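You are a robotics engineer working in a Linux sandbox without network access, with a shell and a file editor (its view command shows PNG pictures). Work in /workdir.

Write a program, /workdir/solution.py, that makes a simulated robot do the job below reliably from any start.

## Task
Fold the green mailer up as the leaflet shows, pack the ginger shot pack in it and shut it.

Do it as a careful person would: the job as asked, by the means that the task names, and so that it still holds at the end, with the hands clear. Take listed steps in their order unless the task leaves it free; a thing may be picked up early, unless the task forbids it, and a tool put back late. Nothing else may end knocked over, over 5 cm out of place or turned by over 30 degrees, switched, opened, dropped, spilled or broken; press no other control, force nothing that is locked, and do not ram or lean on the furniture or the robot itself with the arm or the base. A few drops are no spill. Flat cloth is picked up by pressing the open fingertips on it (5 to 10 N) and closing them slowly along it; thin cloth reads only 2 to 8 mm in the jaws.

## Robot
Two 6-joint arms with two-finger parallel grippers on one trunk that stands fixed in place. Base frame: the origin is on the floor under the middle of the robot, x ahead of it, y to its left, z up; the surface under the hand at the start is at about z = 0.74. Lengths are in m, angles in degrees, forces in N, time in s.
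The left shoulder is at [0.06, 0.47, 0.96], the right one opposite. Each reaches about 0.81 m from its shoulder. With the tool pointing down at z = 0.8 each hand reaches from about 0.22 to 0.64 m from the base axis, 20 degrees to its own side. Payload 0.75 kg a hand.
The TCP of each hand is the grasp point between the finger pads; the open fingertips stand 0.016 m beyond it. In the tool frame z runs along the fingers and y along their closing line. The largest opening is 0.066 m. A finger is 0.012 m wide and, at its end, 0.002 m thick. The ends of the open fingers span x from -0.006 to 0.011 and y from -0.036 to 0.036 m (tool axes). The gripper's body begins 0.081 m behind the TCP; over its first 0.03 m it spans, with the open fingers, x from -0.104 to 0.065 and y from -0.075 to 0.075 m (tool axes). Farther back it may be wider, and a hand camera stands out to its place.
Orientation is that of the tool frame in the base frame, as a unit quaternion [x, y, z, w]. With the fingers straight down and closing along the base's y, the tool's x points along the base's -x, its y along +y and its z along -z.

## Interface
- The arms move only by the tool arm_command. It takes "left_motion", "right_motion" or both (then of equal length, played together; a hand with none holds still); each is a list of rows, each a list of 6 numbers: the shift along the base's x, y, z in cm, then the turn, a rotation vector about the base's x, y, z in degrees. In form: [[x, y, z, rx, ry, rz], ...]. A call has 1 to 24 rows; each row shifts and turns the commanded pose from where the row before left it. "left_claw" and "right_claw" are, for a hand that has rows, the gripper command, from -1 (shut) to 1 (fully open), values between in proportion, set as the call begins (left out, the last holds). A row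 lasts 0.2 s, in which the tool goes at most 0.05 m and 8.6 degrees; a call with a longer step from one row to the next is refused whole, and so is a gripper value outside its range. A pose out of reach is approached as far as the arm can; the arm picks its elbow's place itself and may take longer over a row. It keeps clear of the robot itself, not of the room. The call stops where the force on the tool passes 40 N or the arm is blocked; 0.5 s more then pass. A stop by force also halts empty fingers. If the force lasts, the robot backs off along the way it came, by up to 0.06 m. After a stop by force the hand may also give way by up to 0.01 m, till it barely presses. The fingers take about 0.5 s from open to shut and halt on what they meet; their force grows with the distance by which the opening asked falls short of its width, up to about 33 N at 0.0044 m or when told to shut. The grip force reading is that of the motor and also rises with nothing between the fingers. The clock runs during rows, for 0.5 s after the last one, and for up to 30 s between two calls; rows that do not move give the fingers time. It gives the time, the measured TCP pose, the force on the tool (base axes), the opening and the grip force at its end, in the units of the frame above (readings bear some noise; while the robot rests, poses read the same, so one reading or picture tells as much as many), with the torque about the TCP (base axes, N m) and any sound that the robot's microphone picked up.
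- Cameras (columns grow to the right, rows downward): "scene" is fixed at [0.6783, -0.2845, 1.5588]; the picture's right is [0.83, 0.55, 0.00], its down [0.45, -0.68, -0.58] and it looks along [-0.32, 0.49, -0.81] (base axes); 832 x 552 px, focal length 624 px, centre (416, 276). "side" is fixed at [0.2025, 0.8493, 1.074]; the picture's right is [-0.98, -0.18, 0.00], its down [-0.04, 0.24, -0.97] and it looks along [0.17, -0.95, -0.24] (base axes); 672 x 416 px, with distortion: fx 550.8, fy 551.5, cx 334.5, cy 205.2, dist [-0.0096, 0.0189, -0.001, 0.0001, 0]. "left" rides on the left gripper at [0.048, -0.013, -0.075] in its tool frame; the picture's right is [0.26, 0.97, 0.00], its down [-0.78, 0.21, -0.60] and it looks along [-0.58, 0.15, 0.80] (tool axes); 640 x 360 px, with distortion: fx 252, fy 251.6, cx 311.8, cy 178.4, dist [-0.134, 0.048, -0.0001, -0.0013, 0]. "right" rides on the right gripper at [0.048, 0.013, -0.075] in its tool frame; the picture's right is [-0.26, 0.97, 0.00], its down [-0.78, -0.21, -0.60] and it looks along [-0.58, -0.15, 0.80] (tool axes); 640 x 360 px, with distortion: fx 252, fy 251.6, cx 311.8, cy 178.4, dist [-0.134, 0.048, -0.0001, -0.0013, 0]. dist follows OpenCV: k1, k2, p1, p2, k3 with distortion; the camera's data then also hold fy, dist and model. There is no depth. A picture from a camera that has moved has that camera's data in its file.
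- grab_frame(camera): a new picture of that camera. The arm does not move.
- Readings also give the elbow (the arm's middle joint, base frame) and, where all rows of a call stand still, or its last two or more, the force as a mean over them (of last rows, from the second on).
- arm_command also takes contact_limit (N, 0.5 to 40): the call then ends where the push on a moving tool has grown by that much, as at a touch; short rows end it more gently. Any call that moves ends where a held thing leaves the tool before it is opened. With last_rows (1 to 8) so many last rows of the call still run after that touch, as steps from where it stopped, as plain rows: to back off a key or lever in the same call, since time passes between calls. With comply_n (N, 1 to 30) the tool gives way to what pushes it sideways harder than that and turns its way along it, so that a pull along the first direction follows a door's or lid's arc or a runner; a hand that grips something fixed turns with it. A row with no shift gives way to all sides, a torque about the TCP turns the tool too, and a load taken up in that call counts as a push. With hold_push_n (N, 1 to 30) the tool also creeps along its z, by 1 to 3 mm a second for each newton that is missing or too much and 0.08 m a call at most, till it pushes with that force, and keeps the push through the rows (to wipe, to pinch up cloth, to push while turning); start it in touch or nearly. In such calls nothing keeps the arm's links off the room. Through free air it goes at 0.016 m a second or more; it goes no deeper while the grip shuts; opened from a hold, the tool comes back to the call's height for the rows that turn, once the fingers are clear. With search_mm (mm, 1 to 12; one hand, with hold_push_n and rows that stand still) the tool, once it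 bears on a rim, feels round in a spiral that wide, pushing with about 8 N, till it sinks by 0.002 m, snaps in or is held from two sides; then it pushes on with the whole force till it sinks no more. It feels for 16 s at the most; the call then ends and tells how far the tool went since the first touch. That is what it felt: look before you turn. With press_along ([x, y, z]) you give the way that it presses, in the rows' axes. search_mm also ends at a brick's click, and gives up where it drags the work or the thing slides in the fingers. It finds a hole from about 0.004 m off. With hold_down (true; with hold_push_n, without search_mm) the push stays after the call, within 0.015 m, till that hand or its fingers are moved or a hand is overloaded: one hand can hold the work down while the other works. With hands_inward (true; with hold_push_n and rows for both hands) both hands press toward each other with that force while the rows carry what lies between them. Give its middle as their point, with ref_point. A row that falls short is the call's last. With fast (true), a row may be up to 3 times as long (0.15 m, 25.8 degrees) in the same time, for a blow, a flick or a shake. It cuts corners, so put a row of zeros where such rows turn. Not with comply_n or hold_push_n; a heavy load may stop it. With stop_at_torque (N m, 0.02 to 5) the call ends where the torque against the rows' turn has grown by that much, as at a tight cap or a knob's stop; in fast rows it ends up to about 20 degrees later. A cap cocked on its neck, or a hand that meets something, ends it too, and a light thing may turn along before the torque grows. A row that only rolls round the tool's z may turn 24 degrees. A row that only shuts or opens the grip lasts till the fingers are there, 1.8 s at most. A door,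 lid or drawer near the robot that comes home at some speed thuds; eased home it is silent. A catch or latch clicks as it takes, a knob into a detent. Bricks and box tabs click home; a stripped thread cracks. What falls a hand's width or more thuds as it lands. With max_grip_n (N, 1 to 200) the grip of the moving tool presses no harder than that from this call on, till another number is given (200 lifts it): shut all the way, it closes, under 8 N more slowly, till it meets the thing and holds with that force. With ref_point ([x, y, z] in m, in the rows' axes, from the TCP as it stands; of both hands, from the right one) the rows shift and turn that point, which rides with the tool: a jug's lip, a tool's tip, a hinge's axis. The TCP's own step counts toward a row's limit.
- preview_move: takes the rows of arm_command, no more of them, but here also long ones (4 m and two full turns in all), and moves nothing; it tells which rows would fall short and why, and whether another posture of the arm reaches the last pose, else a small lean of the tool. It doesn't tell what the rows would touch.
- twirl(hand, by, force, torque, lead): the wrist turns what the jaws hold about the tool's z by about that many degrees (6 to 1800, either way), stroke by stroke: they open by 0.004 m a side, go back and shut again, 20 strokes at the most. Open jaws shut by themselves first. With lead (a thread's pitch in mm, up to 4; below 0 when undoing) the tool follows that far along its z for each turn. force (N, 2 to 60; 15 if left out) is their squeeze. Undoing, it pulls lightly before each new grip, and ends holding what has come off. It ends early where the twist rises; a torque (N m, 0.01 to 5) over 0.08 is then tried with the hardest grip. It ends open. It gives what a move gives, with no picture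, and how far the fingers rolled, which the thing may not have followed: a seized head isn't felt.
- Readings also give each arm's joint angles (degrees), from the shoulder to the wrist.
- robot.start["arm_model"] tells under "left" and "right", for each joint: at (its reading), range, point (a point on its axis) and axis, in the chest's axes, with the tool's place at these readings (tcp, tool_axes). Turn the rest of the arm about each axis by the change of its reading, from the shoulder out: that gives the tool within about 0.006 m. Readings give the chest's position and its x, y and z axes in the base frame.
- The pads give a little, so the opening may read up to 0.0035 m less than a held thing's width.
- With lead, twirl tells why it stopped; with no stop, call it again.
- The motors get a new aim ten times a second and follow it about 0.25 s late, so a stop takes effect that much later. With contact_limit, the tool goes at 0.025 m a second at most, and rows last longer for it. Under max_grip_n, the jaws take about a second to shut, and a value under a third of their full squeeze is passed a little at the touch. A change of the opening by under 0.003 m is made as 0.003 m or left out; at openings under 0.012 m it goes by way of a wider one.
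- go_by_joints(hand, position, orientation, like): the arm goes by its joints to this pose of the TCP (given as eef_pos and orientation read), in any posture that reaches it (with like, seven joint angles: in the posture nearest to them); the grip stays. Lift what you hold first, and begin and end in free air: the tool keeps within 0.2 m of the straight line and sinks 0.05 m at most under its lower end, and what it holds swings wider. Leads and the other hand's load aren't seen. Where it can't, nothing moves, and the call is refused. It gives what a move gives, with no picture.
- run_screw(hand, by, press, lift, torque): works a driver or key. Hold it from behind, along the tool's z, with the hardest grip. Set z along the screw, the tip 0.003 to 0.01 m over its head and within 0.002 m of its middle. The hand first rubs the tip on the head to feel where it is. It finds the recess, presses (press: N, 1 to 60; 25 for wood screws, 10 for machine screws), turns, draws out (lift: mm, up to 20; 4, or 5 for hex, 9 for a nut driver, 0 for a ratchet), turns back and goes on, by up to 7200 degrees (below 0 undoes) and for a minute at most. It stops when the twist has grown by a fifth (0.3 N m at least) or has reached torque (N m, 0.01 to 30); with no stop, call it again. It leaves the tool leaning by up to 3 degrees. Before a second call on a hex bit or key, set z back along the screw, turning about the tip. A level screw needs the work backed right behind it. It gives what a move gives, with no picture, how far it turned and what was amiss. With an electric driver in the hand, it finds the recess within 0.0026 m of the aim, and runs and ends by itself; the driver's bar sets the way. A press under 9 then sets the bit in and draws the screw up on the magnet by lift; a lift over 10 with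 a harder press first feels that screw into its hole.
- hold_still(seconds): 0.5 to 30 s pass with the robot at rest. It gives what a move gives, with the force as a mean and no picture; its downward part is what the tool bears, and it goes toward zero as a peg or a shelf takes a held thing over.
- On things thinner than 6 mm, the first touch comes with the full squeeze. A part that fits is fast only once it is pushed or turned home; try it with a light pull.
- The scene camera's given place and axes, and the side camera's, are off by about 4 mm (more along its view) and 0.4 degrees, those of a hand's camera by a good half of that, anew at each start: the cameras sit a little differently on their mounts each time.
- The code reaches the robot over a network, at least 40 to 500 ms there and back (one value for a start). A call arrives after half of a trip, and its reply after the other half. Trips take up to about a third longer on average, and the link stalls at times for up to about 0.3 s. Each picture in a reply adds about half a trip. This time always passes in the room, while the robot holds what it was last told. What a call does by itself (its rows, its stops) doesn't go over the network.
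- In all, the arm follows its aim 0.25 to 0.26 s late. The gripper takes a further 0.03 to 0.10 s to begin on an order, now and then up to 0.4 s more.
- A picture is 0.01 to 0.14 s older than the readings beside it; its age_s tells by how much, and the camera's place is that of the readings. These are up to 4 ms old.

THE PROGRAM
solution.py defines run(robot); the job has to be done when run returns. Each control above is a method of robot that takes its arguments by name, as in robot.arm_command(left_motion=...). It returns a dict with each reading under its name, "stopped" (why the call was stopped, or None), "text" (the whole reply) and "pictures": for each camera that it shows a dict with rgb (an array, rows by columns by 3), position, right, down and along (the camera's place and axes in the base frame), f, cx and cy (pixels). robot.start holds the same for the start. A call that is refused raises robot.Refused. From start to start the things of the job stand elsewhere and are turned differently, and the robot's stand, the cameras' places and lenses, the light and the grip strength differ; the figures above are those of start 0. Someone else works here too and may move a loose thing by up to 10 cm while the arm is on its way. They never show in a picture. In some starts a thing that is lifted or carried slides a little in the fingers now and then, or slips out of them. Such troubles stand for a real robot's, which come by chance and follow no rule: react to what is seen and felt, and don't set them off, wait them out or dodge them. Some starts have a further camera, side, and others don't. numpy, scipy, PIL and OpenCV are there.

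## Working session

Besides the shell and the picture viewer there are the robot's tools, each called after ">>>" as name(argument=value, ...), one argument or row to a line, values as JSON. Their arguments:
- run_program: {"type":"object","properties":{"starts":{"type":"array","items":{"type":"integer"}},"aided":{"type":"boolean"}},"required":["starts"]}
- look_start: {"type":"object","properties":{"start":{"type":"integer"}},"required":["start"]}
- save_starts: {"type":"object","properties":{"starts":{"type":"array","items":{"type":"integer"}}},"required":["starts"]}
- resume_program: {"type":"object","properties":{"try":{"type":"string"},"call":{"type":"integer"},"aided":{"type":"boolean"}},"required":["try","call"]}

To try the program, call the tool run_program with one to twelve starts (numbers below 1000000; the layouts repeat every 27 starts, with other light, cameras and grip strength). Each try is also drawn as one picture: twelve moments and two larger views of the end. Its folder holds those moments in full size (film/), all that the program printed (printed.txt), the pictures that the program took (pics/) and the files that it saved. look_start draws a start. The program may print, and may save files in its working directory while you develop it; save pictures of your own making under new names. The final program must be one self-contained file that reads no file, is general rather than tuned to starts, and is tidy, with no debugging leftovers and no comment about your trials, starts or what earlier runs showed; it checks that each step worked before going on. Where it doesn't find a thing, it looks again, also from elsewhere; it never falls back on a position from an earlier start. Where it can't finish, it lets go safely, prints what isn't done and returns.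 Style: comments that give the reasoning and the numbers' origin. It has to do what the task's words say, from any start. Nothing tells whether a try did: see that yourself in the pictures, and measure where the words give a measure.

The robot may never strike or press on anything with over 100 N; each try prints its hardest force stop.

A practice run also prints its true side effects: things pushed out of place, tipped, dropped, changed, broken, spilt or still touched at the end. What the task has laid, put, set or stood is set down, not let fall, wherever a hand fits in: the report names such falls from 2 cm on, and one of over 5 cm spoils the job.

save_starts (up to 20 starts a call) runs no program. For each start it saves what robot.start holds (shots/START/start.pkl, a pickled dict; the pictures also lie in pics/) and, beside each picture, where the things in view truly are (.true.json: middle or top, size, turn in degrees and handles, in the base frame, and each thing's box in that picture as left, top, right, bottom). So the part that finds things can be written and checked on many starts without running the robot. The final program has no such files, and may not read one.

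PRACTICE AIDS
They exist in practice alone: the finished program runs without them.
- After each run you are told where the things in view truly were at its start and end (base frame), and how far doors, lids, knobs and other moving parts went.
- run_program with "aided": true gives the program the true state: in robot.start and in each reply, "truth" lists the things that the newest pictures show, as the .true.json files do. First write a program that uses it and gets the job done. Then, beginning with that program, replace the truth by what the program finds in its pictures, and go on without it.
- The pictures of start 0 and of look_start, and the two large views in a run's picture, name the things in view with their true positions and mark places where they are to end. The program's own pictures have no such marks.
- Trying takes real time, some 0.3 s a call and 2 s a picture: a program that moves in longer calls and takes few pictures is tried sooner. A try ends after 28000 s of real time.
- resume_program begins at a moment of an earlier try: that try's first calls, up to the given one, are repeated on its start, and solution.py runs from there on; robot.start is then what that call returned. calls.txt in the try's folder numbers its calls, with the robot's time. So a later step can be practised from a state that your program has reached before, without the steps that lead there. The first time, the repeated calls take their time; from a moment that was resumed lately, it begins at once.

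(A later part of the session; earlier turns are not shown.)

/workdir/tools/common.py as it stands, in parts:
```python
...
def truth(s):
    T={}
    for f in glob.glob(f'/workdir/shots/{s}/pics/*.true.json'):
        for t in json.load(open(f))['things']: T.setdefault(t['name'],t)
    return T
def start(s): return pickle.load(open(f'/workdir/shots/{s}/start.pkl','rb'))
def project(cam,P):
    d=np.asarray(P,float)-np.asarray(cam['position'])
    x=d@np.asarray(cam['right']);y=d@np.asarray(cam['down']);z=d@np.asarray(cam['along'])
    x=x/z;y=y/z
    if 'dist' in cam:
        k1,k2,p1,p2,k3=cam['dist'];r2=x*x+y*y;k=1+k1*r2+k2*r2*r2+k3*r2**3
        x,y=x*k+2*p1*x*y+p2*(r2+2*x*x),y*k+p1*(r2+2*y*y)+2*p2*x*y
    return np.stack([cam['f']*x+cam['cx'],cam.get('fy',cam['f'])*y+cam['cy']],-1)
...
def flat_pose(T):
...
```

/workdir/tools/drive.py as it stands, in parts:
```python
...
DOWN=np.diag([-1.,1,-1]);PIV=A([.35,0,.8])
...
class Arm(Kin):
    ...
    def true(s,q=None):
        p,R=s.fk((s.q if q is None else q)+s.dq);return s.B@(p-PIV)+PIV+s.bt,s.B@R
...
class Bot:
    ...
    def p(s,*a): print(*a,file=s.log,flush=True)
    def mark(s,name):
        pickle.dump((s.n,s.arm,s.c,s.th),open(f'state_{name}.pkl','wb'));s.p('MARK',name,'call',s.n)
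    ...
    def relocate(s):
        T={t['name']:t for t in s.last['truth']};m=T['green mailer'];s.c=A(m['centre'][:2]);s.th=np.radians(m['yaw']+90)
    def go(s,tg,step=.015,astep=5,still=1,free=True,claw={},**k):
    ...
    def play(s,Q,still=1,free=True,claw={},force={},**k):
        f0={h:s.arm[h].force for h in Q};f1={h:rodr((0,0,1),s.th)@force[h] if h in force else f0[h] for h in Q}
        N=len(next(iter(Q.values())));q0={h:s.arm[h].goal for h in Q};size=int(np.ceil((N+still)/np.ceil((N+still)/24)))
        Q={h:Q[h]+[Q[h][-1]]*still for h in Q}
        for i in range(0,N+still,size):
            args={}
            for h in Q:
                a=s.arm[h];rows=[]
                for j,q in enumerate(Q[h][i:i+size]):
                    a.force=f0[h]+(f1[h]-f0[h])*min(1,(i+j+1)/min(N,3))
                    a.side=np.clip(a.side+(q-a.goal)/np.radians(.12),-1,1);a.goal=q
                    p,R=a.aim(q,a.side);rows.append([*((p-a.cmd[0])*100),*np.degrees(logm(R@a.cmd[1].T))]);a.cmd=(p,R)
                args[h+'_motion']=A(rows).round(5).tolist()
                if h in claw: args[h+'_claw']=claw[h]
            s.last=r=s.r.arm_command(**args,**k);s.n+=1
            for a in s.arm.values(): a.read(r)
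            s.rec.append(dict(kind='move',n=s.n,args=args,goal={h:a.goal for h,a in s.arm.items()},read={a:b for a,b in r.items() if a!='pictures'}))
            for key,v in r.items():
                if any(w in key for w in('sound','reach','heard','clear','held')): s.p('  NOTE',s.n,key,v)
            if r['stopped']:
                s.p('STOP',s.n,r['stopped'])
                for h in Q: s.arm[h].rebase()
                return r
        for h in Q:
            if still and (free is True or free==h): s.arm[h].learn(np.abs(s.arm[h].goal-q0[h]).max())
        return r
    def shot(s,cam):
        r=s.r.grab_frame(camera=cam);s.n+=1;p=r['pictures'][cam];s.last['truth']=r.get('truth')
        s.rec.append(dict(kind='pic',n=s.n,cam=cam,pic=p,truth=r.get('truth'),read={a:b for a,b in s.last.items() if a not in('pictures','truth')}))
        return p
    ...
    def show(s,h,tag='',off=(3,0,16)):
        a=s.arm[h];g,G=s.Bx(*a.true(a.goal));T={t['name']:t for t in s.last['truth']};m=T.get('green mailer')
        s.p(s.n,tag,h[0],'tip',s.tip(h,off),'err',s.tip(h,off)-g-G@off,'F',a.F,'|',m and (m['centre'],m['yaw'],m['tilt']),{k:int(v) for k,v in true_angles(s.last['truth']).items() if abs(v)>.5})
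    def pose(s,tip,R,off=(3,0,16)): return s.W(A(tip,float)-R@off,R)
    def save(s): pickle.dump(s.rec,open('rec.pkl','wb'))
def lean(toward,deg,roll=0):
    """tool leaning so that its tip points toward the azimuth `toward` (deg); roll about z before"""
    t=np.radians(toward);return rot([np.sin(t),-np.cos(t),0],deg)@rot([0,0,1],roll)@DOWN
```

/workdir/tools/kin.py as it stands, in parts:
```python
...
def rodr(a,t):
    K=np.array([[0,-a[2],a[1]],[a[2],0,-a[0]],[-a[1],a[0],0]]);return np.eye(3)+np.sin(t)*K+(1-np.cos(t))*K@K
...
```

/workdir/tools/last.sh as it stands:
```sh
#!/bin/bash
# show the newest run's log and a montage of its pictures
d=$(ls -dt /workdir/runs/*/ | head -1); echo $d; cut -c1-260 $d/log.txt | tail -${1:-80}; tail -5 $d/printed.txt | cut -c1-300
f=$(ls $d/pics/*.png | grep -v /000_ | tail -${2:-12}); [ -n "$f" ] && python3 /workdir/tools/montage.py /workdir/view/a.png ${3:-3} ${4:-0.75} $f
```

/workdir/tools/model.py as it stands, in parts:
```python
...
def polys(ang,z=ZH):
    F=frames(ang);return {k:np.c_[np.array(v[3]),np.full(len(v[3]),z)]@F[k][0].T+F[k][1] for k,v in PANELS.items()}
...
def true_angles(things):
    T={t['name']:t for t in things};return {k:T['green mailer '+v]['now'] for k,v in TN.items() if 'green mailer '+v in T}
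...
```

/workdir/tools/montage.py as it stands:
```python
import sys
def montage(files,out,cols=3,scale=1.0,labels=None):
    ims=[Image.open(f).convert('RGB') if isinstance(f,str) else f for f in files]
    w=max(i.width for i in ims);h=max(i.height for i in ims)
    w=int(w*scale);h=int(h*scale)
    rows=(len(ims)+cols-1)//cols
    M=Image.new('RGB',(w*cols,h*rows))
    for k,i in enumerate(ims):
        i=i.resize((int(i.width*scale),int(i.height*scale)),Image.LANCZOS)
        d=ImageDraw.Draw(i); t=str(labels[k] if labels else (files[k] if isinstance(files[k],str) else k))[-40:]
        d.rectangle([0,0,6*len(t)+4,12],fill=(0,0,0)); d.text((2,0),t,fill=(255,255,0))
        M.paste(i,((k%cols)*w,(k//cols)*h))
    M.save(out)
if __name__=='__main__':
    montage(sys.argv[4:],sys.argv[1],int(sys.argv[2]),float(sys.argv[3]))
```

```bash
cd /workdir; tools/last.sh 40 4 2 0.9
```

```text
/workdir/runs/009_start26/
5  r tip [-70.5 -70.1   3.9] err [-0.5 -0.1  0.9] F [-1.2 -1.1 13.7] | ([0.358, 0.054, 0.742], -93.0, 0) {}
6  l tip [-68.6 134.2   0.1] err [ 1.4 -1.8 -0.2] F [-3.1  2.2  1.7] | ([0.358, 0.054, 0.742], -93.0, 0) {}
7  l tip [-68.2 133.6  -0.3] err [ 1.8  0.6 -0.6] F [-2.2  9.6  2.9] | ([0.358, 0.054, 0.742], -93.0, 0) {}
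MARK a call 7
8 5 l tip [-67.4 133.    4.4] err [ 2.6  0.5 -0.1] F [ 0.6  5.6 -3.6] | ([0.358, 0.054, 0.742], -93.0, 0) {'fearL': 5}
9 10 l tip [-67.3 132.7   8.4] err [ 2.7  0.6 -0.2] F [ 0.2  5.7 -2.8] | ([0.358, 0.054, 0.742], -93.0, 0) {'fearL': 10}
10 15 l tip [-67.4 131.7  12.9] err [2.6 0.5 0.1] F [ 1.   5.4 -3.1] | ([0.358, 0.054, 0.742], -93.0, 0) {'fearL': 15}
11 20 l tip [-67.4 130.4  17.1] err [2.6 0.3 0.4] F [-0.1  4.8 -2.3] | ([0.358, 0.054, 0.742], -93.0, 0) {'fearL': 20}
12 25 l tip [-67.6 129.   20.6] err [ 2.4  0.4 -0. ] F [ 0.8  4.9 -2.1] | ([0.358, 0.054, 0.742], -93.0, 0) {'fearL': 25}
13 30 l tip [-68.8 123.5  25.4] err [ 1.2 -3.3  1.1] F [ 0.3  0.3 -2.2] | ([0.358, 0.054, 0.742], -93.0, 0) {'fearL': 8}
14 37 l tip [-69.  120.4  30.4] err [ 1.  -3.2  1.2] F [-0.3  0.7 -3.3] | ([0.358, 0.054, 0.742], -93.0, 0) {'fearL': 8}
15 45 l tip [-69.3 116.6  34.9] err [ 0.7 -2.8  0.5] F [ 0.2  0.1 -1.8] | ([0.358, 0.054, 0.742], -93.0, 0) {'fearL': 8}
18 rel l tip [-69.  144.9  36.4] err [ 1.  -0.1  1.4] F [ 2.4 -3.8 -1.8] | ([0.358, 0.054, 0.742], -93.0, 0) {'fearL': 8}
18  r tip [-70.1 -70.3   3.8] err [-0.4 -0.2  0.8] F [-0.2 -2.5 15.7] | ([0.358, 0.054, 0.742], -93.0, 0) {'fearL': 8}
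MARK b call 20
```

```bash
cd /workdir; cat > solution.py <<'EOF'
import sys; sys.path.insert(0,'/workdir/tools')
from drive import *
def run(robot):
    b=Bot(robot,26,pickle.load(open('/workdir/runs/009_start26/state_b.pkl','rb')))
    try: main(b)
    finally: b.save()
def main(b):
    L,R_='left','right'
    RL=lean(-90,35);o=(3,33,16);X=-70
    def arc(a,r=47.6,e=0): t=np.radians(a);return [X,85+r*np.cos(t)-e*np.sin(t),1.4+r*np.sin(t)+e*np.cos(t)]
    def G(P,tag,**k): b.go({L:[b.pose(p,RL,o) for p in P]},free=False,step=.005,**k);b.show(L,tag,o)
    G([[X,140,8]],'pre');G([[X,135,1.5]],'low');G([[X,128,1.5]],'in')
    cur=0
    for top in(45,70,90,110,130,150,170):
        G([arc(a,42,-2) for a in np.arange(cur+10,top+1,10)]+[arc(top,42,-2)],top,still=3)
        cur=max(top-45,15)
        G([arc(a,42,-2) for a in np.linspace(top,cur,5)[1:]],'back',still=3)
        if top in(90,130):
            b.last=b.r.hold_still(seconds=10);b.show(L,'wait',o)
    b.shot('left');b.shot('side');b.mark('c')
EOF
```

```text
(no output)
```

>>> resume_program(
  try="009_start26",
  call=20,
  aided=true,
)

```text
start 26: the program ran to its end; ended at 104 s after 21 calls; force stops 0; side effects: gift front is still touched; gift left front ear is still touched; picture: runs/010_start26/film.png
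truly, at the start (base frame, m): green mailer middle [0.358, 0.054, 0.741], turned -93.0 degrees; ginger shot pack middle [0.537, -0.212, 0.758], turned 97.0 degrees; green mailer inside top [0.362, 0.054, 0.743], turned -93.0 degrees; kale wad middle [0.481, -0.35, 0.764], turned -85.0 degrees; pineapple cube middle [0.41, -0.375, 0.764], turned -111.0 degrees; green mailer right inner wall middle [0.35, -0.112, 0.741], turned to 0.0 degrees (shut 90.0, open 0.0); green mailer right wall top middle [0.351, -0.085, 0.741], turned to 0.0 degrees (shut 90.0, open 0.0); kale wad middle [0.477, -0.407, 0.764], turned -98.0 degrees; pineapple cube middle [0.405, -0.435, 0.764], turned -97.0 degrees; green mailer right back ear middle [0.428, -0.057, 0.741], turned to 0.0 degrees (shut 90.0, open 0.0); green mailer right outer wall middle [0.353, -0.058, 0.741], turned to 0.0 degrees (shut 90.0, open 0.0); green mailer front wall middle [0.282, 0.058, 0.741], turned to 0.0 degrees (shut 90.0, open 0.0); small chopping board middle [0.445, -0.435, 0.746], turned -90.0 degrees; green mailer left front ear middle [0.288, 0.165, 0.741], turned to -0.0 degrees (shut 90.0, open 0.0); green mailer right lid wing middle [0.506, -0.047, 0.741], turned to 0.0 degrees (shut 90.0, open 0.0); green mailer right front ear middle [0.278, -0.05, 0.741], turned to -0.0 degrees (shut 90.0, open 0.0)
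truly, at the end (base frame, m): green mailer middle [0.358, 0.054, 0.742], turned -93.0 degrees; ginger shot pack middle [0.537, -0.212, 0.758], turned 97.0 degrees; green mailer inside top [0.362, 0.054, 0.743], turned -93.0 degrees; green mailer right front ear middle [0.278, -0.05, 0.742], turned to 0.0 degrees (shut 90.0, open 0.0); green mailer left front ear middle [0.287, 0.13, 0.76], turned to 123.2 degrees (shut 90.0, open 0.0); green mailer front wall middle [0.282, 0.058, 0.742], turned to -0.0 degrees (shut 90.0, open 0.0); green mailer right outer wall middle [0.353, -0.058, 0.742], turned to 0.0 degrees (shut 90.0, open 0.0); green mailer right wall top middle [0.351, -0.086, 0.742], turned to -0.0 degrees (shut 90.0, open 0.0); green mailer right inner wall middle [0.35, -0.113, 0.742], turned to -0.0 degrees (shut 90.0, open 0.0); green mailer left outer wall middle [0.364, 0.166, 0.742], turned to -0.0 degrees (shut 90.0, open 0.0); green mailer left wall top middle [0.365, 0.194, 0.742], turned to -0.0 degrees (shut 90.0, open 0.0); green mailer right back ear middle [0.428, -0.057, 0.742], turned to 0.0 degrees (shut 90.0, open 0.0); green mailer left inner wall middle [0.367, 0.22, 0.742], turned to -0.0 degrees (shut 90.0, open 0.0); green mailer back wall middle [0.435, 0.05, 0.742], turned to -0.0 degrees (shut 90.0, open 0.0); green mailer left back ear middle [0.439, 0.157, 0.742], turned to -0.0 degrees (shut 90.0, open 0.0); green mailer right lid wing middle [0.506, -0.048, 0.742], turned to 0.0 degrees (shut 90.0, open 0.0)
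truly, parts that move: green mailer right inner wall turns from 90 (shut) to 0 (open) degrees: 0 at the start, 0 to 0 on the way, -0 at the end; green mailer right wall top turns from 90 (shut) to 0 (open) degrees: 0 at the start, 0 to 0 on the way, -0 at the end; green mailer right back ear turns from 90 (shut) to 0 (open) degrees: 0 at the start, 0 to 0 on the way, 0 at the end; green mailer right outer wall turns from 90 (shut) to 0 (open) degrees: 0 at the start, 0 to 0 on the way, 0 at the end; green mailer front wall turns from 90 (shut) to 0 (open) degrees: 0 at the start, 0 to 0 on the way, -0 at the end; green mailer left front ear turns from 90 (shut) to 0 (open) degrees: -0 at the start, -0 to 169 on the way, 123.2 at the end; green mailer right lid wing turns from 90 (shut) to 0 (open) degrees: 0 at the start, 0 to 0 on the way, 0 at the end; green mailer right front ear turns from 90 (shut) to 0 (open) degrees: -0 at the start, -0 to -0 on the way, 0 at the end
```

```bash
cd /workdir; tools/last.sh 40 4 2 0.9
```

```text
/workdir/runs/010_start26/
21 pre l tip [-71.1 139.3   6.2] err [-1.1 -0.7 -1.8] F [ 0.6 -0.9  1.4] | ([0.358, 0.054, 0.742], -93.0, 0) {'fearL': 8}
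22 low l tip [-69.6 134.2   0.5] err [ 0.4 -0.8 -1. ] F [-4.3  4.3  5.4] | ([0.358, 0.054, 0.742], -93.0, 0) {'fearL': 8}
23 in l tip [-68.4 132.    0.5] err [ 1.6  4.  -1. ] F [-4.9 15.  14.2] | ([0.358, 0.054, 0.742], -93.0, 0) {'fearL': 8}
24 45 l tip [-69.3 114.3  30.3] err [ 0.7 -1.8  0.6] F [ 0.2  0.8 -2.1] | ([0.358, 0.054, 0.742], -93.0, 0) {'fearL': 48}
25 back l tip [-71.3 126.6   7.8] err [-1.3  0.5 -2.5] F [-0.2 -0.2  1.2] | ([0.358, 0.054, 0.742], -93.0, 0) {'fearL': 22}
26 70 l tip [-70.1  99.9  41.9] err [-0.1 -1.4  1.7] F [-0.1  0.8 -3.2] | ([0.358, 0.054, 0.742], -93.0, 0) {'fearL': 72}
27 back l tip [-71.2 124.1  15.8] err [-1.2  0.2 -1.5] F [ 0.1 -0.5  1.7] | ([0.358, 0.054, 0.742], -93.0, 0) {'fearL': 36}
28 90 l tip [-69.7  87.   42.8] err [ 0.3  0.  -0.6] F [-1.7  2.6  1.9] | ([0.358, 0.054, 0.742], -93.0, 0) {'fearL': 89}
29 back l tip [-71.1 116.9  28.8] err [-1.1  0.8 -0.9] F [ 0.3 -0.8  1.3] | ([0.358, 0.054, 0.742], -93.0, 0) {'fearL': 45}
29 wait l tip [-71.1 116.9  28.8] err [-1.1  0.8 -0.9] F [ 0.3 -0.8  1.3] | ([0.358, 0.054, 0.742], -93.0, 0) {'fearL': 45}
30 110 l tip [-69.9  73.2  40.6] err [ 0.1  0.7 -1. ] F [-1.7  3.2  1.3] | ([0.358, 0.054, 0.742], -93.0, 0) {'fearL': 109}
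31 back l tip [-70.1 104.2  41.3] err [-0.1 -0.3  2.7] F [ 2.  -2.4 -2.5] | ([0.358, 0.054, 0.742], -93.0, 0) {'fearL': 67}
32 130 l tip [-69.6  59.9  34.6] err [ 0.4  0.4 -0.2] F [-1.4  2.6  2. ] | ([0.358, 0.054, 0.742], -93.0, 0) {'fearL': 129}
33 back l tip [-69.2  90.5  45.3] err [ 0.8 -0.1  2.2] F [ 1.8 -2.6 -2.9] | ([0.358, 0.054, 0.742], -93.0, 0) {'fearL': 85}
33 wait l tip [-69.2  90.5  45.3] err [ 0.8 -0.1  2.2] F [ 1.8 -2.6 -2.9] | ([0.358, 0.054, 0.742], -93.0, 0) {'fearL': 84}
34 150 l tip [-70.   50.1  24.1] err [-0.   0.5 -0. ] F [-1.4  2.8  2.2] | ([0.358, 0.054, 0.742], -93.0, 0) {'fearL': 148}
35 back l tip [-69.1  75.8  44.4] err [ 0.9 -0.2  1.9] F [ 1.8 -2.5 -2.7] | ([0.358, 0.054, 0.742], -93.0, 0) {'fearL': 104}
36 170 l tip [-69.7  43.7  11.3] err [ 0.3 -0.3  0.6] F [-1.5  2.7  2.2] | ([0.358, 0.054, 0.742], -93.0, 0) {'fearL': 169}
37 back l tip [-69.8  61.8  38.9] err [ 0.2 -0.8  1.9] F [ 1.9 -2.4 -2.7] | ([0.358, 0.054, 0.742], -93.0, 0) {'fearL': 123}
MARK c call 39
```

```bash
cd /workdir; cat > solution.py <<'EOF'
import sys; sys.path.insert(0,'/workdir/tools')
from drive import *
def run(robot):
    b=Bot(robot,26,pickle.load(open('/workdir/runs/009_start26/state_b.pkl','rb')))
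    try: main(b)
    finally: b.save()
def main(b):
    L,R_='left','right'
    RL=lean(-90,35);o=(3,33,16);X=-70
    def arc(a,r=47.6,e=0): t=np.radians(a);return [X,85+r*np.cos(t)-e*np.sin(t),1.4+r*np.sin(t)+e*np.cos(t)]
    def G(P,tag,**k): b.go({L:[b.pose(p,RL,o) for p in P]},free=False,step=.008,**k);b.show(L,tag,o)
    G([[X,140,8]],'pre');G([[X,135,2]],'low');G([[X,131,2.5]],'in')
    cur=0
    for top,w in((90,0),(90,0),(90,20),(110,0),(130,0),(150,0),(170,0),(178,0),(178,0),(178,20)):
        G([arc(a,43,-2) for a in np.arange(cur+10,top+1,10)]+[arc(top,43,-2)],top,still=1)
        if w: b.last=b.r.hold_still(seconds=w);b.show(L,'held',o)
        cur=max(top*.5-20,15)
        G([arc(a,43,-2) for a in np.linspace(top,cur,8)[1:]],'back',still=3)
    b.last=b.r.hold_still(seconds=30);b.show(L,'wait',o)
    b.shot('left');b.shot('side');b.mark('c')
EOF
```

```text
(no output)
```

>>> resume_program(
  try="009_start26",
  call=20,
  aided=true,
)

```text
start 26: the program ran to its end; ended at 175 s after 28 calls; force stops 0; side effects: gift front is still touched; picture: runs/011_start26/film.png
truly, at the start (base frame, m): green mailer middle [0.358, 0.054, 0.741], turned -93.0 degrees; ginger shot pack middle [0.537, -0.212, 0.758], turned 97.0 degrees; green mailer inside top [0.362, 0.054, 0.743], turned -93.0 degrees; kale wad middle [0.481, -0.35, 0.764], turned -85.0 degrees; pineapple cube middle [0.41, -0.375, 0.764], turned -111.0 degrees; green mailer right inner wall middle [0.35, -0.112, 0.741], turned to 0.0 degrees (shut 90.0, open 0.0); green mailer right wall top middle [0.351, -0.085, 0.741], turned to 0.0 degrees (shut 90.0, open 0.0); kale wad middle [0.477, -0.407, 0.764], turned -98.0 degrees; pineapple cube middle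 [0.405, -0.435, 0.764], turned -97.0 degrees; green mailer right back ear middle [0.428, -0.057, 0.741], turned to 0.0 degrees (shut 90.0, open 0.0); green mailer right outer wall middle [0.353, -0.058, 0.741], turned to 0.0 degrees (shut 90.0, open 0.0); green mailer front wall middle [0.282, 0.058, 0.741], turned to 0.0 degrees (shut 90.0, open 0.0); small chopping board middle [0.445, -0.435, 0.746], turned -90.0 degrees; green mailer left front ear middle [0.288, 0.165, 0.741], turned to -0.0 degrees (shut 90.0, open 0.0); green mailer right lid wing middle [0.506, -0.047, 0.741], turned to 0.0 degrees (shut 90.0, open 0.0); green mailer right front ear middle [0.278, -0.05, 0.741], turned to -0.0 degrees (shut 90.0, open 0.0)
truly, at the end (base frame, m): green mailer middle [0.359, 0.052, 0.742], turned -93.0 degrees; ginger shot pack middle [0.537, -0.212, 0.758], turned 97.0 degrees; green mailer inside top [0.363, 0.052, 0.743], turned -93.0 degrees; green mailer right front ear middle [0.278, -0.05, 0.742], turned to 0.0 degrees (shut 90.0, open 0.0); green mailer left front ear middle [0.289, 0.136, 0.763], turned to 103.7 degrees (shut 90.0, open 0.0); green mailer front wall middle [0.283, 0.057, 0.742], turned to -0.0 degrees (shut 90.0, open 0.0); green mailer right outer wall middle [0.353, -0.06, 0.742], turned to 0.0 degrees (shut 90.0, open 0.0); green mailer right wall top middle [0.351, -0.087, 0.742], turned to -0.0 degrees (shut 90.0, open 0.0); green mailer left outer wall middle [0.366, 0.165, 0.742], turned to -0.0 degrees (shut 90.0, open 0.0); green mailer right inner wall middle [0.349, -0.114, 0.742], turned to -0.0 degrees (shut 90.0, open 0.0); green mailer left wall top middle [0.367, 0.192, 0.742], turned to -0.0 degrees (shut 90.0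, open 0.0); green mailer left inner wall middle [0.369, 0.219, 0.742], turned to -0.0 degrees (shut 90.0, open 0.0); green mailer right back ear middle [0.428, -0.059, 0.742], turned to 0.0 degrees (shut 90.0, open 0.0); green mailer back wall middle [0.436, 0.048, 0.742], turned to -0.0 degrees (shut 90.0, open 0.0); green mailer left back ear middle [0.441, 0.155, 0.742], turned to -0.0 degrees (shut 90.0, open 0.0); green mailer right lid wing middle [0.506, -0.051, 0.741], turned to 0.0 degrees (shut 90.0, open 0.0)
truly, parts that move: green mailer right inner wall turns from 90 (shut) to 0 (open) degrees: 0 at the start, 0 to 0 on the way, -0 at the end; green mailer right wall top turns from 90 (shut) to 0 (open) degrees: 0 at the start, 0 to 0 on the way, -0 at the end; green mailer right back ear turns from 90 (shut) to 0 (open) degrees: 0 at the start, 0 to 0 on the way, 0 at the end; green mailer right outer wall turns from 90 (shut) to 0 (open) degrees: 0 at the start, 0 to 0 on the way, 0 at the end; green mailer front wall turns from 90 (shut) to 0 (open) degrees: 0 at the start, 0 to 0 on the way, -0 at the end; green mailer left front ear turns from 90 (shut) to 0 (open) degrees: -0 at the start, -0 to 172 on the way, 103.7 at the end; green mailer right lid wing turns from 90 (shut) to 0 (open) degrees: 0 at the start, 0 to 0 on the way, 0 at the end; green mailer right front ear turns from 90 (shut) to 0 (open) degrees: -0 at the start, -0 to -0 on the way, 0 at the end
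```

```bash
cd /workdir; tools/last.sh 40 4 2 0.9 | sed 's/err.*F/F/; s/|.*0) / /'
```

```text
/workdir/runs/011_start26/
21 pre l tip [-71.1 139.3   6.2] F [ 0.6 -0.9  1.4]  {'fearL': 8}
22 low l tip [-70.8 134.5   0.5] F [-3.8  3.9  4.8]  {'fearL': 8}
23 in l tip [-70.  130.2   1.1] F [-1.5  2.4  1.5]  {'fearL': 8}
24 90 l tip [-70.1  87.   42.3] F [-2.   3.   2.3]  {'fearL': 90}
25 back l tip [-70.6 125.1  15.7] F [ 0.3 -0.5  1.2]  {'fearL': 45}
26 90 l tip [-69.8  86.9  43.5] F [-0.6  3.9  1.3]  {'fearL': 90}
27 back l tip [-70.9 124.9  16.1] F [ 0.7 -0.8  1.2]  {'fearL': 47}
28 90 l tip [-69.8  86.7  43.3] F [-0.3  2.8  1.9]  {'fearL': 90}
28 held l tip [-69.8  86.7  43.3] F [-0.3  2.8  1.9]  {'fearL': 92}
29 back l tip [-71.4 124.2  16.8] F [ 0.4 -0.9  1.6]  {'fearL': 53}
30 110 l tip [-69.7  71.9  41.6] F [-2.   3.1  1.5]  {'fearL': 110}
31 back l tip [-70.1 120.7  22.8] F [ 0.2 -0.5  1.3]  {'fearL': 58}
32 130 l tip [-69.1  58.1  34.6] F [-1.6  2.7  2.1]  {'fearL': 130}
33 back l tip [-70.5 116.1  29.8] F [ 0.1 -0.7  1.6]  {'fearL': 67}
34 150 l tip [-69.2  48.7  23.8] F [-1.1  1.6  2.2]  {'fearL': 150}
35 back l tip [-71.6 111.1  33.9] F [ 0.1 -0.6  1.2]  {'fearL': 78}
36 170 l tip [-69.2  41.7   9.8] F [-1.7  2.2  2.3]  {'fearL': 171}
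37 back l tip [-69.7 103.1  41.3] F [ 2.3 -2.6 -2.4]  {'fearL': 89}
38 178 l tip [-68.9  40.6   9.1] F [-7.3 14.4 16.7]  {'fearL': 172}
39 back l tip [-68.7 100.6  42.9] F [ 2.5 -2.7 -2.2]  {'fearL': 96}
40 178 l tip [-68.5  40.8   9.1] F [-7.  15.4 17.7]  {'fearL': 172}
41 back l tip [-68.4 102.1  42.3] F [ 2.2 -2.5 -2.5]  {'fearL': 99}
42 178 l tip [-69.4  40.5   9. ] F [-6.7 13.6 15.4]  {'fearL': 172}
42 held l tip [-69.4  40.5   9. ] F [-6.7 13.6 15.4]  {'fearL': 172}
43 back l tip [-70.1 101.   42.7] F [ 2.1 -2.4 -2.4]  {'fearL': 103}
43 wait l tip [-70.1 101.   42.7] F [ 2.1 -2.4 -2.4]  {'fearL': 103}
MARK c call 45
```

```bash
cd /workdir; python3 -c "
import pickle,numpy as np
np.set_printoptions(precision=2,suppress=True,linewidth=200)
for run in('009','008'):
  R=pickle.load(open(f'runs/{run}_start26/rec.pkl','rb'))
  for r in R:
    if r['kind']=='move' and 6<=r['n']<=14:
        print(r['n'],np.array(r['args']['left_motion'])[:,:3].tolist() and (np.array(r['args']['left_motion'])[:,:3]*10).round(1).tolist(),np.degrees(r['goal']['left']),np.array(r['read']['left_joint angles'])[[0,1,3,4,5,6]],[t['now'] for t in r['read']['truth'] if 'left front ear' in t['name']],r['read']['left_width'])
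"
```

```text
6 [[3.0, -2.5, -0.1], [1.7, -2.6, -0.7], [0.1, -0.7, -1.9], [0.0, 0.0, 0.0]] [ 49.46  27.31 116.29   9.31  32.46  34.94] [ 49.5  27.5 116.    9.6  32.3  34.4] [-0.0] 0.066
7 [[-0.4, -3.0, 0.8], [-0.5, -3.0, 0.9], [0.0, 0.0, 0.0]] [ 49.79  27.57 115.78   9.15  32.67  35.43] [ 49.5  27.7 115.7   9.4  32.5  34.9] [-0.0] 0.066
8 [[4.8, -5.6, 18.0], [-0.1, -0.1, 2.0]] [ 49.84  26.96 115.68   8.88  33.35  35.8 ] [ 49.6  27.  115.7   8.8  32.9  35.7] [5.5] 0.066
9 [[-0.1, -0.0, 1.9], [-0.1, -0.0, 1.9]] [ 49.89  26.38 115.58   8.62  34.01  36.15] [ 49.6  26.4 115.7   8.8  33.5  35.9] [10.2] 0.066
10 [[-0.1, -0.2, 1.9], [-0.1, -0.2, 1.9]] [ 49.98  25.84 115.41   8.36  34.69  36.54] [ 49.7  25.7 115.6   8.6  34.1  36.1] [15.9] 0.066
11 [[-0.1, -0.4, 1.9], [-0.1, -0.4, 1.9]] [ 50.1   25.35 115.16   8.1   35.38  36.97] [ 49.8  25.2 115.3   8.4  34.8  36.5] [20.9] 0.066
12 [[-0.1, -0.5, 1.8], [-0.1, -0.5, 1.8]] [ 50.26  24.93 114.85   7.85  36.08  37.43] [ 50.   24.8 115.1   8.2  35.3  36.8] [25.5] 0.066
13 [[-0.1, -0.7, 1.7], [-0.1, -0.7, 1.7]] [ 50.46  24.56 114.47   7.59  36.78  37.92] [ 50.7  24.5 114.4   7.6  36.2  38.1] [8.1] 0.066
14 [[-0.1, -1.2, 2.3], [-0.1, -1.2, 2.3]] [ 50.79  24.15 113.84   7.24  37.75  38.65] [ 51.   24.1 113.7   7.4  37.3  38.6] [8.1] 0.066
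6 [[2.8, -1.3, -0.7], [2.6, -1.6, -1.2], [0.0, 0.0, 0.0]] [ 31.17  27.87 116.11  29.96  33.82  -0.58] [ 31.3  27.9 116.   29.5  33.7   0.1] [0.0] 0.066
7 [[-1.2, -5.1, 0.8], [-0.5, -3.7, 0.6], [0.0, 0.0, 0.0]] [ 31.71  28.09 115.67  29.78  33.82   0.16] [ 31.7  28.1 115.7  29.3  33.5   0.8] [0.0] 0.066
10 [[4.4, -3.5, 17.6], [-0.1, -0.1, 2.0], [0.0, 0.0, 0.0]] [ 31.78  27.46 115.62  29.18  34.37   0.93] [ 31.8  27.4 115.6  28.6  34.2   1.4] [0.0] 0.066
11 [[-0.1, -0.1, 1.8], [-0.1, -0.1, 1.8], [0.0, 0.0, 0.0]] [ 31.85  26.9  115.55  28.65  34.87   1.63] [ 31.8  26.9 115.5  28.2  34.7   1.9] [0.0] 0.066
12 [[-0.1, -0.4, 2.3], [-0.1, -0.4, 2.3], [-0.1, -0.4, 2.3], [0.0, 0.0, 0.0]] [ 32.13  25.89 115.28  27.62  35.86   3.14] [ 31.9  25.8 115.3  27.3  35.8   3.2] [0.0] 0.066
13 [[-0.1, -0.8, 2.1], [-0.1, -0.8, 2.1], [-0.1, -0.8, 2.1], [0.0, 0.0, 0.0]] [ 32.58  25.05 114.82  26.64  36.81   4.75] [ 32.9  25.  114.7  26.9  36.6   4.6] [0.0] 0.066
14 [[-0.2, -1.4, 2.0], [-0.2, -1.4, 2.0], [-0.2, -1.4, 2.0], [-0.1, -1.7, 2.3], [0.0, 0.0, 0.0]] [ 33.53  24.17 113.85  25.31  38.1    7.27] [ 34.   24.1 114.   25.5  37.6   7.2] [0.0] 0.066
```

```bash
cd /workdir; cat > solution.py <<'EOF'
import sys; sys.path.insert(0,'/workdir/tools')
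from drive import *
def run(robot):
    b=Bot(robot,26)
    try: main(b)
    finally: b.save()
def main(b):
    L,R_='left','right'
    RR=lean(60,20);X=0
    b.go({L:b.pose([X,215,120],DOWN),R_:b.pose([X,-30,120],DOWN)},step=.03,claw={L:1,R_:-1})
    for z in(40,15,6): b.go({R_:b.pose([X,-30,z],RR)})
    b.go({R_:b.pose([X,-30,3],RR)},free=False,force={R_:[0,0,-12]});b.show(R_)
    def arc(a,r=48.1,e=-1.2): t=np.radians(a);return [X,139.6+r*np.cos(t)-e*np.sin(t),1.4+r*np.sin(t)+e*np.cos(t)]
    for name,RL,o,claw,N in(('inner20 N8',lean(-90,20),(3,33,16),1,8),('inner5 N4',lean(-90,5),(3,33,16),1,4),('closed0 N5',lean(-90,0),(3,-2.5,16),-1,5),('closed10 N5',lean(-90,10),(3,-2.5,16),-1,5)):
        b.relocate();b.p(name)
        b.go({L:b.pose([X,196,30],RL,o)},claw={L:claw},free=L)
        for z in(15,6): b.go({L:b.pose([X,195,z],RL,o)},free=L)
        b.go({L:b.pose([X,192,0.3],RL,o)},free=False,step=.003)
        b.go({L:b.pose([X,188,0.3],RL,o)},free=False,step=.003,force={L:[0,-N,0]});b.show(L,'',o)
        for a in(5,10,15,20,25,30,35):
            t=np.radians(a)
            b.go({L:b.pose(arc(a),RL,o)},free=False,step=.003,still=0,force={L:[0,-N*np.cos(t),-N*np.sin(t)]});b.show(L,a,o)
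            if a>5 and true_angles(b.last['truth']).get('innerL',9)<1.5: break
        b.go({L:b.pose([X,196,30],RL,o)},free=False,force={L:[0,0,0]});b.show(L,'rel',o)
EOF
sed -i 's/{k:int(v) for k,v in true_angles/{k:round(v,1) for k,v in true_angles/; s/,m and (m\[.centre.\],m\[.yaw.\],m\[.tilt.\]),/,m and (*[round(v*1000) for v in m["centre"]],int(m["yaw"]),m["tilt"]),/' tools/drive.py
```

```text
(no output)
```

>>> run_program(
  starts=[26],
  aided=true,
)

```text
start 26: the program ran to its end; ended at 76 s after 52 calls; force stops 0; side effects: gift is still touched; picture: runs/012_start26/film.png
truly, at the start (base frame, m): green mailer middle [0.358, 0.054, 0.741], turned -93.0 degrees; ginger shot pack middle [0.537, -0.212, 0.758], turned 97.0 degrees; green mailer inside top [0.362, 0.054, 0.743], turned -93.0 degrees; kale wad middle [0.481, -0.35, 0.764], turned -85.0 degrees; pineapple cube middle [0.41, -0.375, 0.764], turned -111.0 degrees; green mailer right inner wall middle [0.35, -0.112, 0.741], turned to 0.0 degrees (shut 90.0, open 0.0); green mailer right wall top middle [0.351, -0.085, 0.741], turned to 0.0 degrees (shut 90.0, open 0.0); kale wad middle [0.477, -0.407, 0.764], turned -98.0 degrees; pineapple cube middle [0.405, -0.435, 0.764], turned -97.0 degrees; green mailer right back ear middle [0.428, -0.057, 0.741], turned to 0.0 degrees (shut 90.0, open 0.0); green mailer right outer wall middle [0.353, -0.058, 0.741], turned to 0.0 degrees (shut 90.0, open 0.0); green mailer front wall middle [0.282, 0.058, 0.741], turned to 0.0 degrees (shut 90.0, open 0.0); small chopping board middle [0.445, -0.435, 0.746], turned -90.0 degrees; green mailer left front ear middle [0.288, 0.165, 0.741], turned to -0.0 degrees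 (shut 90.0, open 0.0); green mailer right lid wing middle [0.506, -0.047, 0.741], turned to 0.0 degrees (shut 90.0, open 0.0); green mailer right front ear middle [0.278, -0.05, 0.741], turned to -0.0 degrees (shut 90.0, open 0.0)
truly, at the end (base frame, m): green mailer middle [0.359, 0.055, 0.741], turned -93.0 degrees; ginger shot pack middle [0.537, -0.212, 0.758], turned 97.0 degrees; green mailer inside top [0.363, 0.055, 0.743], turned -93.0 degrees; green mailer left inner wall middle [0.369, 0.222, 0.742], turned to 0.2 degrees (shut 90.0, open 0.0); green mailer left wall top middle [0.367, 0.195, 0.742], turned to 1.2 degrees (shut 90.0, open 0.0); green mailer right outer wall middle [0.353, -0.057, 0.742], turned to 0.0 degrees (shut 90.0, open 0.0); green mailer front wall middle [0.283, 0.059, 0.742], turned to 0.0 degrees (shut 90.0, open 0.0); green mailer back wall middle [0.436, 0.051, 0.742], turned to 0.0 degrees (shut 90.0, open 0.0); green mailer left outer wall middle [0.366, 0.168, 0.742], turned to 0.0 degrees (shut 90.0, open 0.0); green mailer right front ear middle [0.278, -0.048, 0.742], turned to 0.0 degrees (shut 90.0, open 0.0); green mailer right wall top middle [0.352, -0.084, 0.742], turned to -0.0 degrees (shut 90.0, open 0.0); green mailer right back ear middle [0.428, -0.056, 0.742], turned to 0.0 degrees (shut 90.0, open 0.0); green mailer left back ear middle [0.44, 0.158, 0.742], turned to 0.0 degrees (shut 90.0, open 0.0); green mailer left front ear middle [0.29, 0.167, 0.742], turned to 0.0 degrees (shut 90.0, open 0.0); green mailer right inner wall middle [0.35, -0.111, 0.742], turned to -0.0 degrees (shut 90.0, open 0.0); green mailer lid middle [0.511, 0.047, 0.742], turned to -0.0 degrees (shut 90.0, open 0.0)
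truly, parts that move: green mailer right inner wall turns from 90 (shut) to 0 (open) degrees: 0 at the start, 0 to 0 on the way, -0 at the end; green mailer right wall top turns from 90 (shut) to 0 (open) degrees: 0 at the start, 0 to 0 on the way, -0 at the end; green mailer right back ear turns from 90 (shut) to 0 (open) degrees: 0 at the start, 0 to 0 on the way, 0 at the end; green mailer right outer wall turns from 90 (shut) to 0 (open) degrees: 0 at the start, 0 to 0 on the way, 0 at the end; green mailer front wall turns from 90 (shut) to 0 (open) degrees: 0 at the start, 0 to 0 on the way, 0 at the end; green mailer left front ear turns from 90 (shut) to 0 (open) degrees: -0 at the start, -0 to -0 on the way, 0 at the end; green mailer right lid wing turns from 90 (shut) to 0 (open) degrees: 0 at the start, 0 to 0 on the way, 0 at the end; green mailer right front ear turns from 90 (shut) to 0 (open) degrees: -0 at the start, -0 to -0 on the way, 0 at the end
```

```bash
cd /workdir; tools/last.sh 60 4 2 0.9 | tr -d "'" | tr -s ' '
```

```text
/workdir/runs/012_start26/
5 r tip [ -1.1 -30.6 4.2] err [-1.1 -0.6 1.2] F [-2.5 -5.5 19.9] | (358, 55, 741, -93, 0) {}
inner20 N8
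10 l tip [ 1.3 189.7 0.2] err [ 1.3 1.7 -0.1] F [-3.2 12.3 5. ] | (359, 56, 741, -93, 0) {}
11 5 l tip [ 1.2 189.6 3.2] err [ 1.2 1.9 -1.1] F [ 1. 10.2 -2.6] | (359, 56, 741, -93, 0) {outerL: 2.0}
12 10 l tip [ 2.9 188.7 8.5] err [ 2.9 1.5 -0.1] F [ 0.6 9.8 -2.8] | (359, 55, 741, -93, 0) {outerL: 2.5, topL: 2.6, innerL: 2.4}
13 15 l tip [ 3.3 187.8 13.4] err [3.3 1.4 0.7] F [ 1.1 8.7 -2.4] | (359, 55, 741, -93, 0) {outerL: 2.4, topL: 5.3, innerL: 5.2}
14 20 l tip [ 2.9 186.6 17.1] err [2.9 1.4 0.4] F [ 0.6 7.7 -1.7] | (359, 55, 741, -93, 0) {outerL: 1.8, topL: 8.3, innerL: 8.2}
15 25 l tip [ 3. 184.9 21. ] err [3. 1.2 0.4] F [ 1.2 7.8 -0.1] | (359, 55, 741, -93, 0) {topL: 12.2, innerL: 12.2}
16 30 l tip [ 2.9 183.2 25.1] err [2.9 1.4 0.6] F [ 2.3 7.3 -1.1] | (359, 55, 741, -93, 0) {outerL: 1.2, topL: 14.0, innerL: 13.8}
17 35 l tip [ 2.8 181.8 28.4] err [2.8 2.1 0.4] F [0.6 6.8 0.2] | (359, 55, 741, -93, 0) {outerL: 1.9, topL: 15.5, innerL: 14.9}
18 rel l tip [ 0.6 194.8 32.2] err [ 0.6 -1.2 2.2] F [ 3. -2.1 -2.7] | (359, 55, 741, -93, 0) {topL: 0.8}
inner5 N4
23 l tip [ 1.3 189.4 -0.5] err [ 1.3 1.4 -0.8] F [-1.8 7.6 1.3] | (359, 55, 741, -93, 0) {innerL: -0.6}
24 5 l tip [ 1. 189.1 4.3] err [ 1. 1.5 -0.1] F [ 1.7 6.3 -2. ] | (359, 55, 741, -93, 0) {outerL: 1.6, topL: 2.0}
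25 10 l tip [ 1.1 188.8 8.7] err [1.1 1.6 0.1] F [ 0.6 6.3 -2.6] | (359, 55, 741, -93, 0) {outerL: 2.6, topL: 3.6, innerL: 1.9}
26 15 l tip [ 1.1 188.4 12.3] err [ 1.1 2. -0.4] F [ 0.4 4.8 -3.5] | (359, 55, 741, -93, 0) {outerL: 3.7, topL: 4.7, innerL: 2.9}
27 20 l tip [ 1.1 187.5 16.6] err [ 1.1 2.2 -0.1] F [ 0.3 4.7 -2.8] | (359, 55, 741, -93, 0) {outerL: 4.4, topL: 6.6, innerL: 4.8}
28 25 l tip [ 1.1 186.7 19.7] err [ 1.1 3. -0.9] F [-0.1 5.7 -2.3] | (359, 55, 741, -93, 0) {outerL: 4.5, topL: 8.4, innerL: 6.5}
29 30 l tip [ 1. 185.5 22.5] err [ 1. 3.7 -1.9] F [-1.5 7.5 -1.4] | (359, 55, 741, -93, 0) {outerL: 4.7, topL: 9.8, innerL: 7.9}
30 35 l tip [ 1. 183.6 27.8] err [ 1. 3.9 -0.2] F [ 0.3 6.3 -1.8] | (359, 55, 741, -93, 0) {outerL: 5.1, topL: 12.8, innerL: 10.8}
31 rel l tip [ 1.1 196.9 31. ] err [1.1 0.9 1. ] F [ 2.9 -2.7 -2.7] | (359, 55, 741, -93, 0) {topL: 1.0}
closed0 N5
36 l tip [ 0.8 188.5 1.6] err [0.8 0.5 1.3] F [-1.2 6.6 2. ] | (359, 55, 741, -93, 0) {topL: 1.0}
37 5 l tip [ 0.8 187.9 4.6] err [0.8 0.3 0.2] F [ 1. 4.7 -0.7] | (359, 55, 741, -93, 0) {outerL: 0.7, topL: 2.4, innerL: 0.9}
38 10 l tip [ 0.3 182.3 10.3] err [ 0.3 -4.8 1.8] F [ 0.3 1.1 -3.2] | (359, 55, 741, -93, 0) {topL: 2.6, innerL: 1.4}
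39 rel l tip [ -0.7 196. 30.6] err [-0.7 0. 0.6] F [ 1.6 -1.4 -2.8] | (359, 55, 741, -93, 0) {topL: 2.6, innerL: 1.4}
closed10 N5
44 l tip [ 2.5 188.8 -0.1] err [ 2.5 0.8 -0.4] F [-3.4 9.2 2.9] | (359, 55, 741, -93, 0) {topL: 1.6, innerL: 0.8}
45 5 l tip [ 2.4 188.2 4.2] err [ 2.4 0.6 -0.2] F [-0.4 6.1 -2.9] | (359, 55, 741, -93, 0) {topL: 4.4, innerL: 3.1}
46 10 l tip [ 2.2 187.6 7.8] err [ 2.2 0.4 -0.8] F [ 0. 5. -2.6] | (359, 55, 741, -93, 0) {outerL: 1.1, topL: 5.5, innerL: 4.1}
47 15 l tip [ 2.3 186.7 12.4] err [ 2.3 0.3 -0.3] F [ 0.1 6.2 -2.4] | (359, 55, 741, -93, 0) {outerL: 2.3, topL: 7.0, innerL: 5.5}
48 20 l tip [ 2.4 186.3 16. ] err [ 2.4 1.1 -0.7] F [ 0.1 5.3 -1.9] | (359, 55, 741, -93, 0) {outerL: 4.5, topL: 7.1, innerL: 5.5}
49 25 l tip [ 2.4 185.6 19. ] err [ 2.4 1.9 -1.6] F [ 0.9 6.5 -1.8] | (359, 55, 741, -93, 0) {outerL: 4.7, topL: 8.6, innerL: 6.7}
50 30 l tip [ 2.1 184.3 22.3] err [ 2.1 2.4 -2.1] F [ 0.4 7.2 -2.5] | (359, 55, 741, -93, 0) {outerL: 4.7, topL: 10.7, innerL: 8.8}
51 35 l tip [ 2.3 182.5 26.2] err [ 2.3 2.8 -1.8] F [ 0.6 7.4 -1.7] | (359, 55, 741, -93, 0) {outerL: 4.7, topL: 13.2, innerL: 11.3}
52 rel l tip [ 0.4 195.7 31. ] err [ 0.4 -0.3 1. ] F [ 3.3 -2.1 -2.2] | (359, 55, 741, -93, 0) {topL: 1.2}
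```

```bash
cd /workdir; cat > tools/layouts.py <<'EOF'
import sys; sys.path.insert(0,'/workdir/tools')
from common import *
from model import *
def top(s,px=.0035):
    st=start(s);cam=st['pictures']['scene'];T=truth(s);c,th=flat_pose(T)
    xs=np.arange(.85,.05,-px);ys=np.arange(.55,-.55,-px);X,Y=np.meshgrid(xs,ys,indexing='ij')
    uv=project(cam,np.stack([X,Y,X*0+.74],-1)).astype(np.float32);im=cv2.remap(cam['rgb'],uv[...,0],uv[...,1],cv2.INTER_AREA)[...,::-1].copy()
    f=lambda P:np.c_[(.55-P[:,1])/px,(.85-P[:,0])/px].round().astype(np.int32)
    R=rodr((0,0,1),th)
    for k,P in polys({}).items(): cv2.polylines(im,[f(P@R.T/1000+np.r_[c,0])],True,(255,255,0),1)
    for f_ in glob.glob(f'/workdir/shots/{s}/pics/*.true.json'):
      for t in json.load(open(f_))['things']:
        if 'mailer' in t['name'] and 'leaf' not in t['name'] or 'size' not in t or 'centre' not in t: continue
        P=np.array([[1,1,0],[1,-1,0],[-1,-1,0],[-1,1,0]])*np.array(t['size'])/2@rodr((0,0,1),np.radians(t['yaw'])).T+t['centre'];cv2.polylines(im,[f(P)],True,(0,0,255) if 'ginger shot pack'==t['name'] else (255,0,255),1)
    cv2.drawMarker(im,tuple(f(np.array([[.33,0]]))[0].tolist()),(255,255,255),0,8)
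    cv2.putText(im,str(s),(3,14),0,.5,(255,255,255),1);return im
I=[top(s) for s in range(27)];I+=[I[0]*0]*3
cv2.imwrite('/workdir/view/a.png',np.vstack([np.hstack(I[i:i+5]) for i in range(0,30,5)]))
EOF
python3 tools/layouts.py
```

```text
(no output)
```

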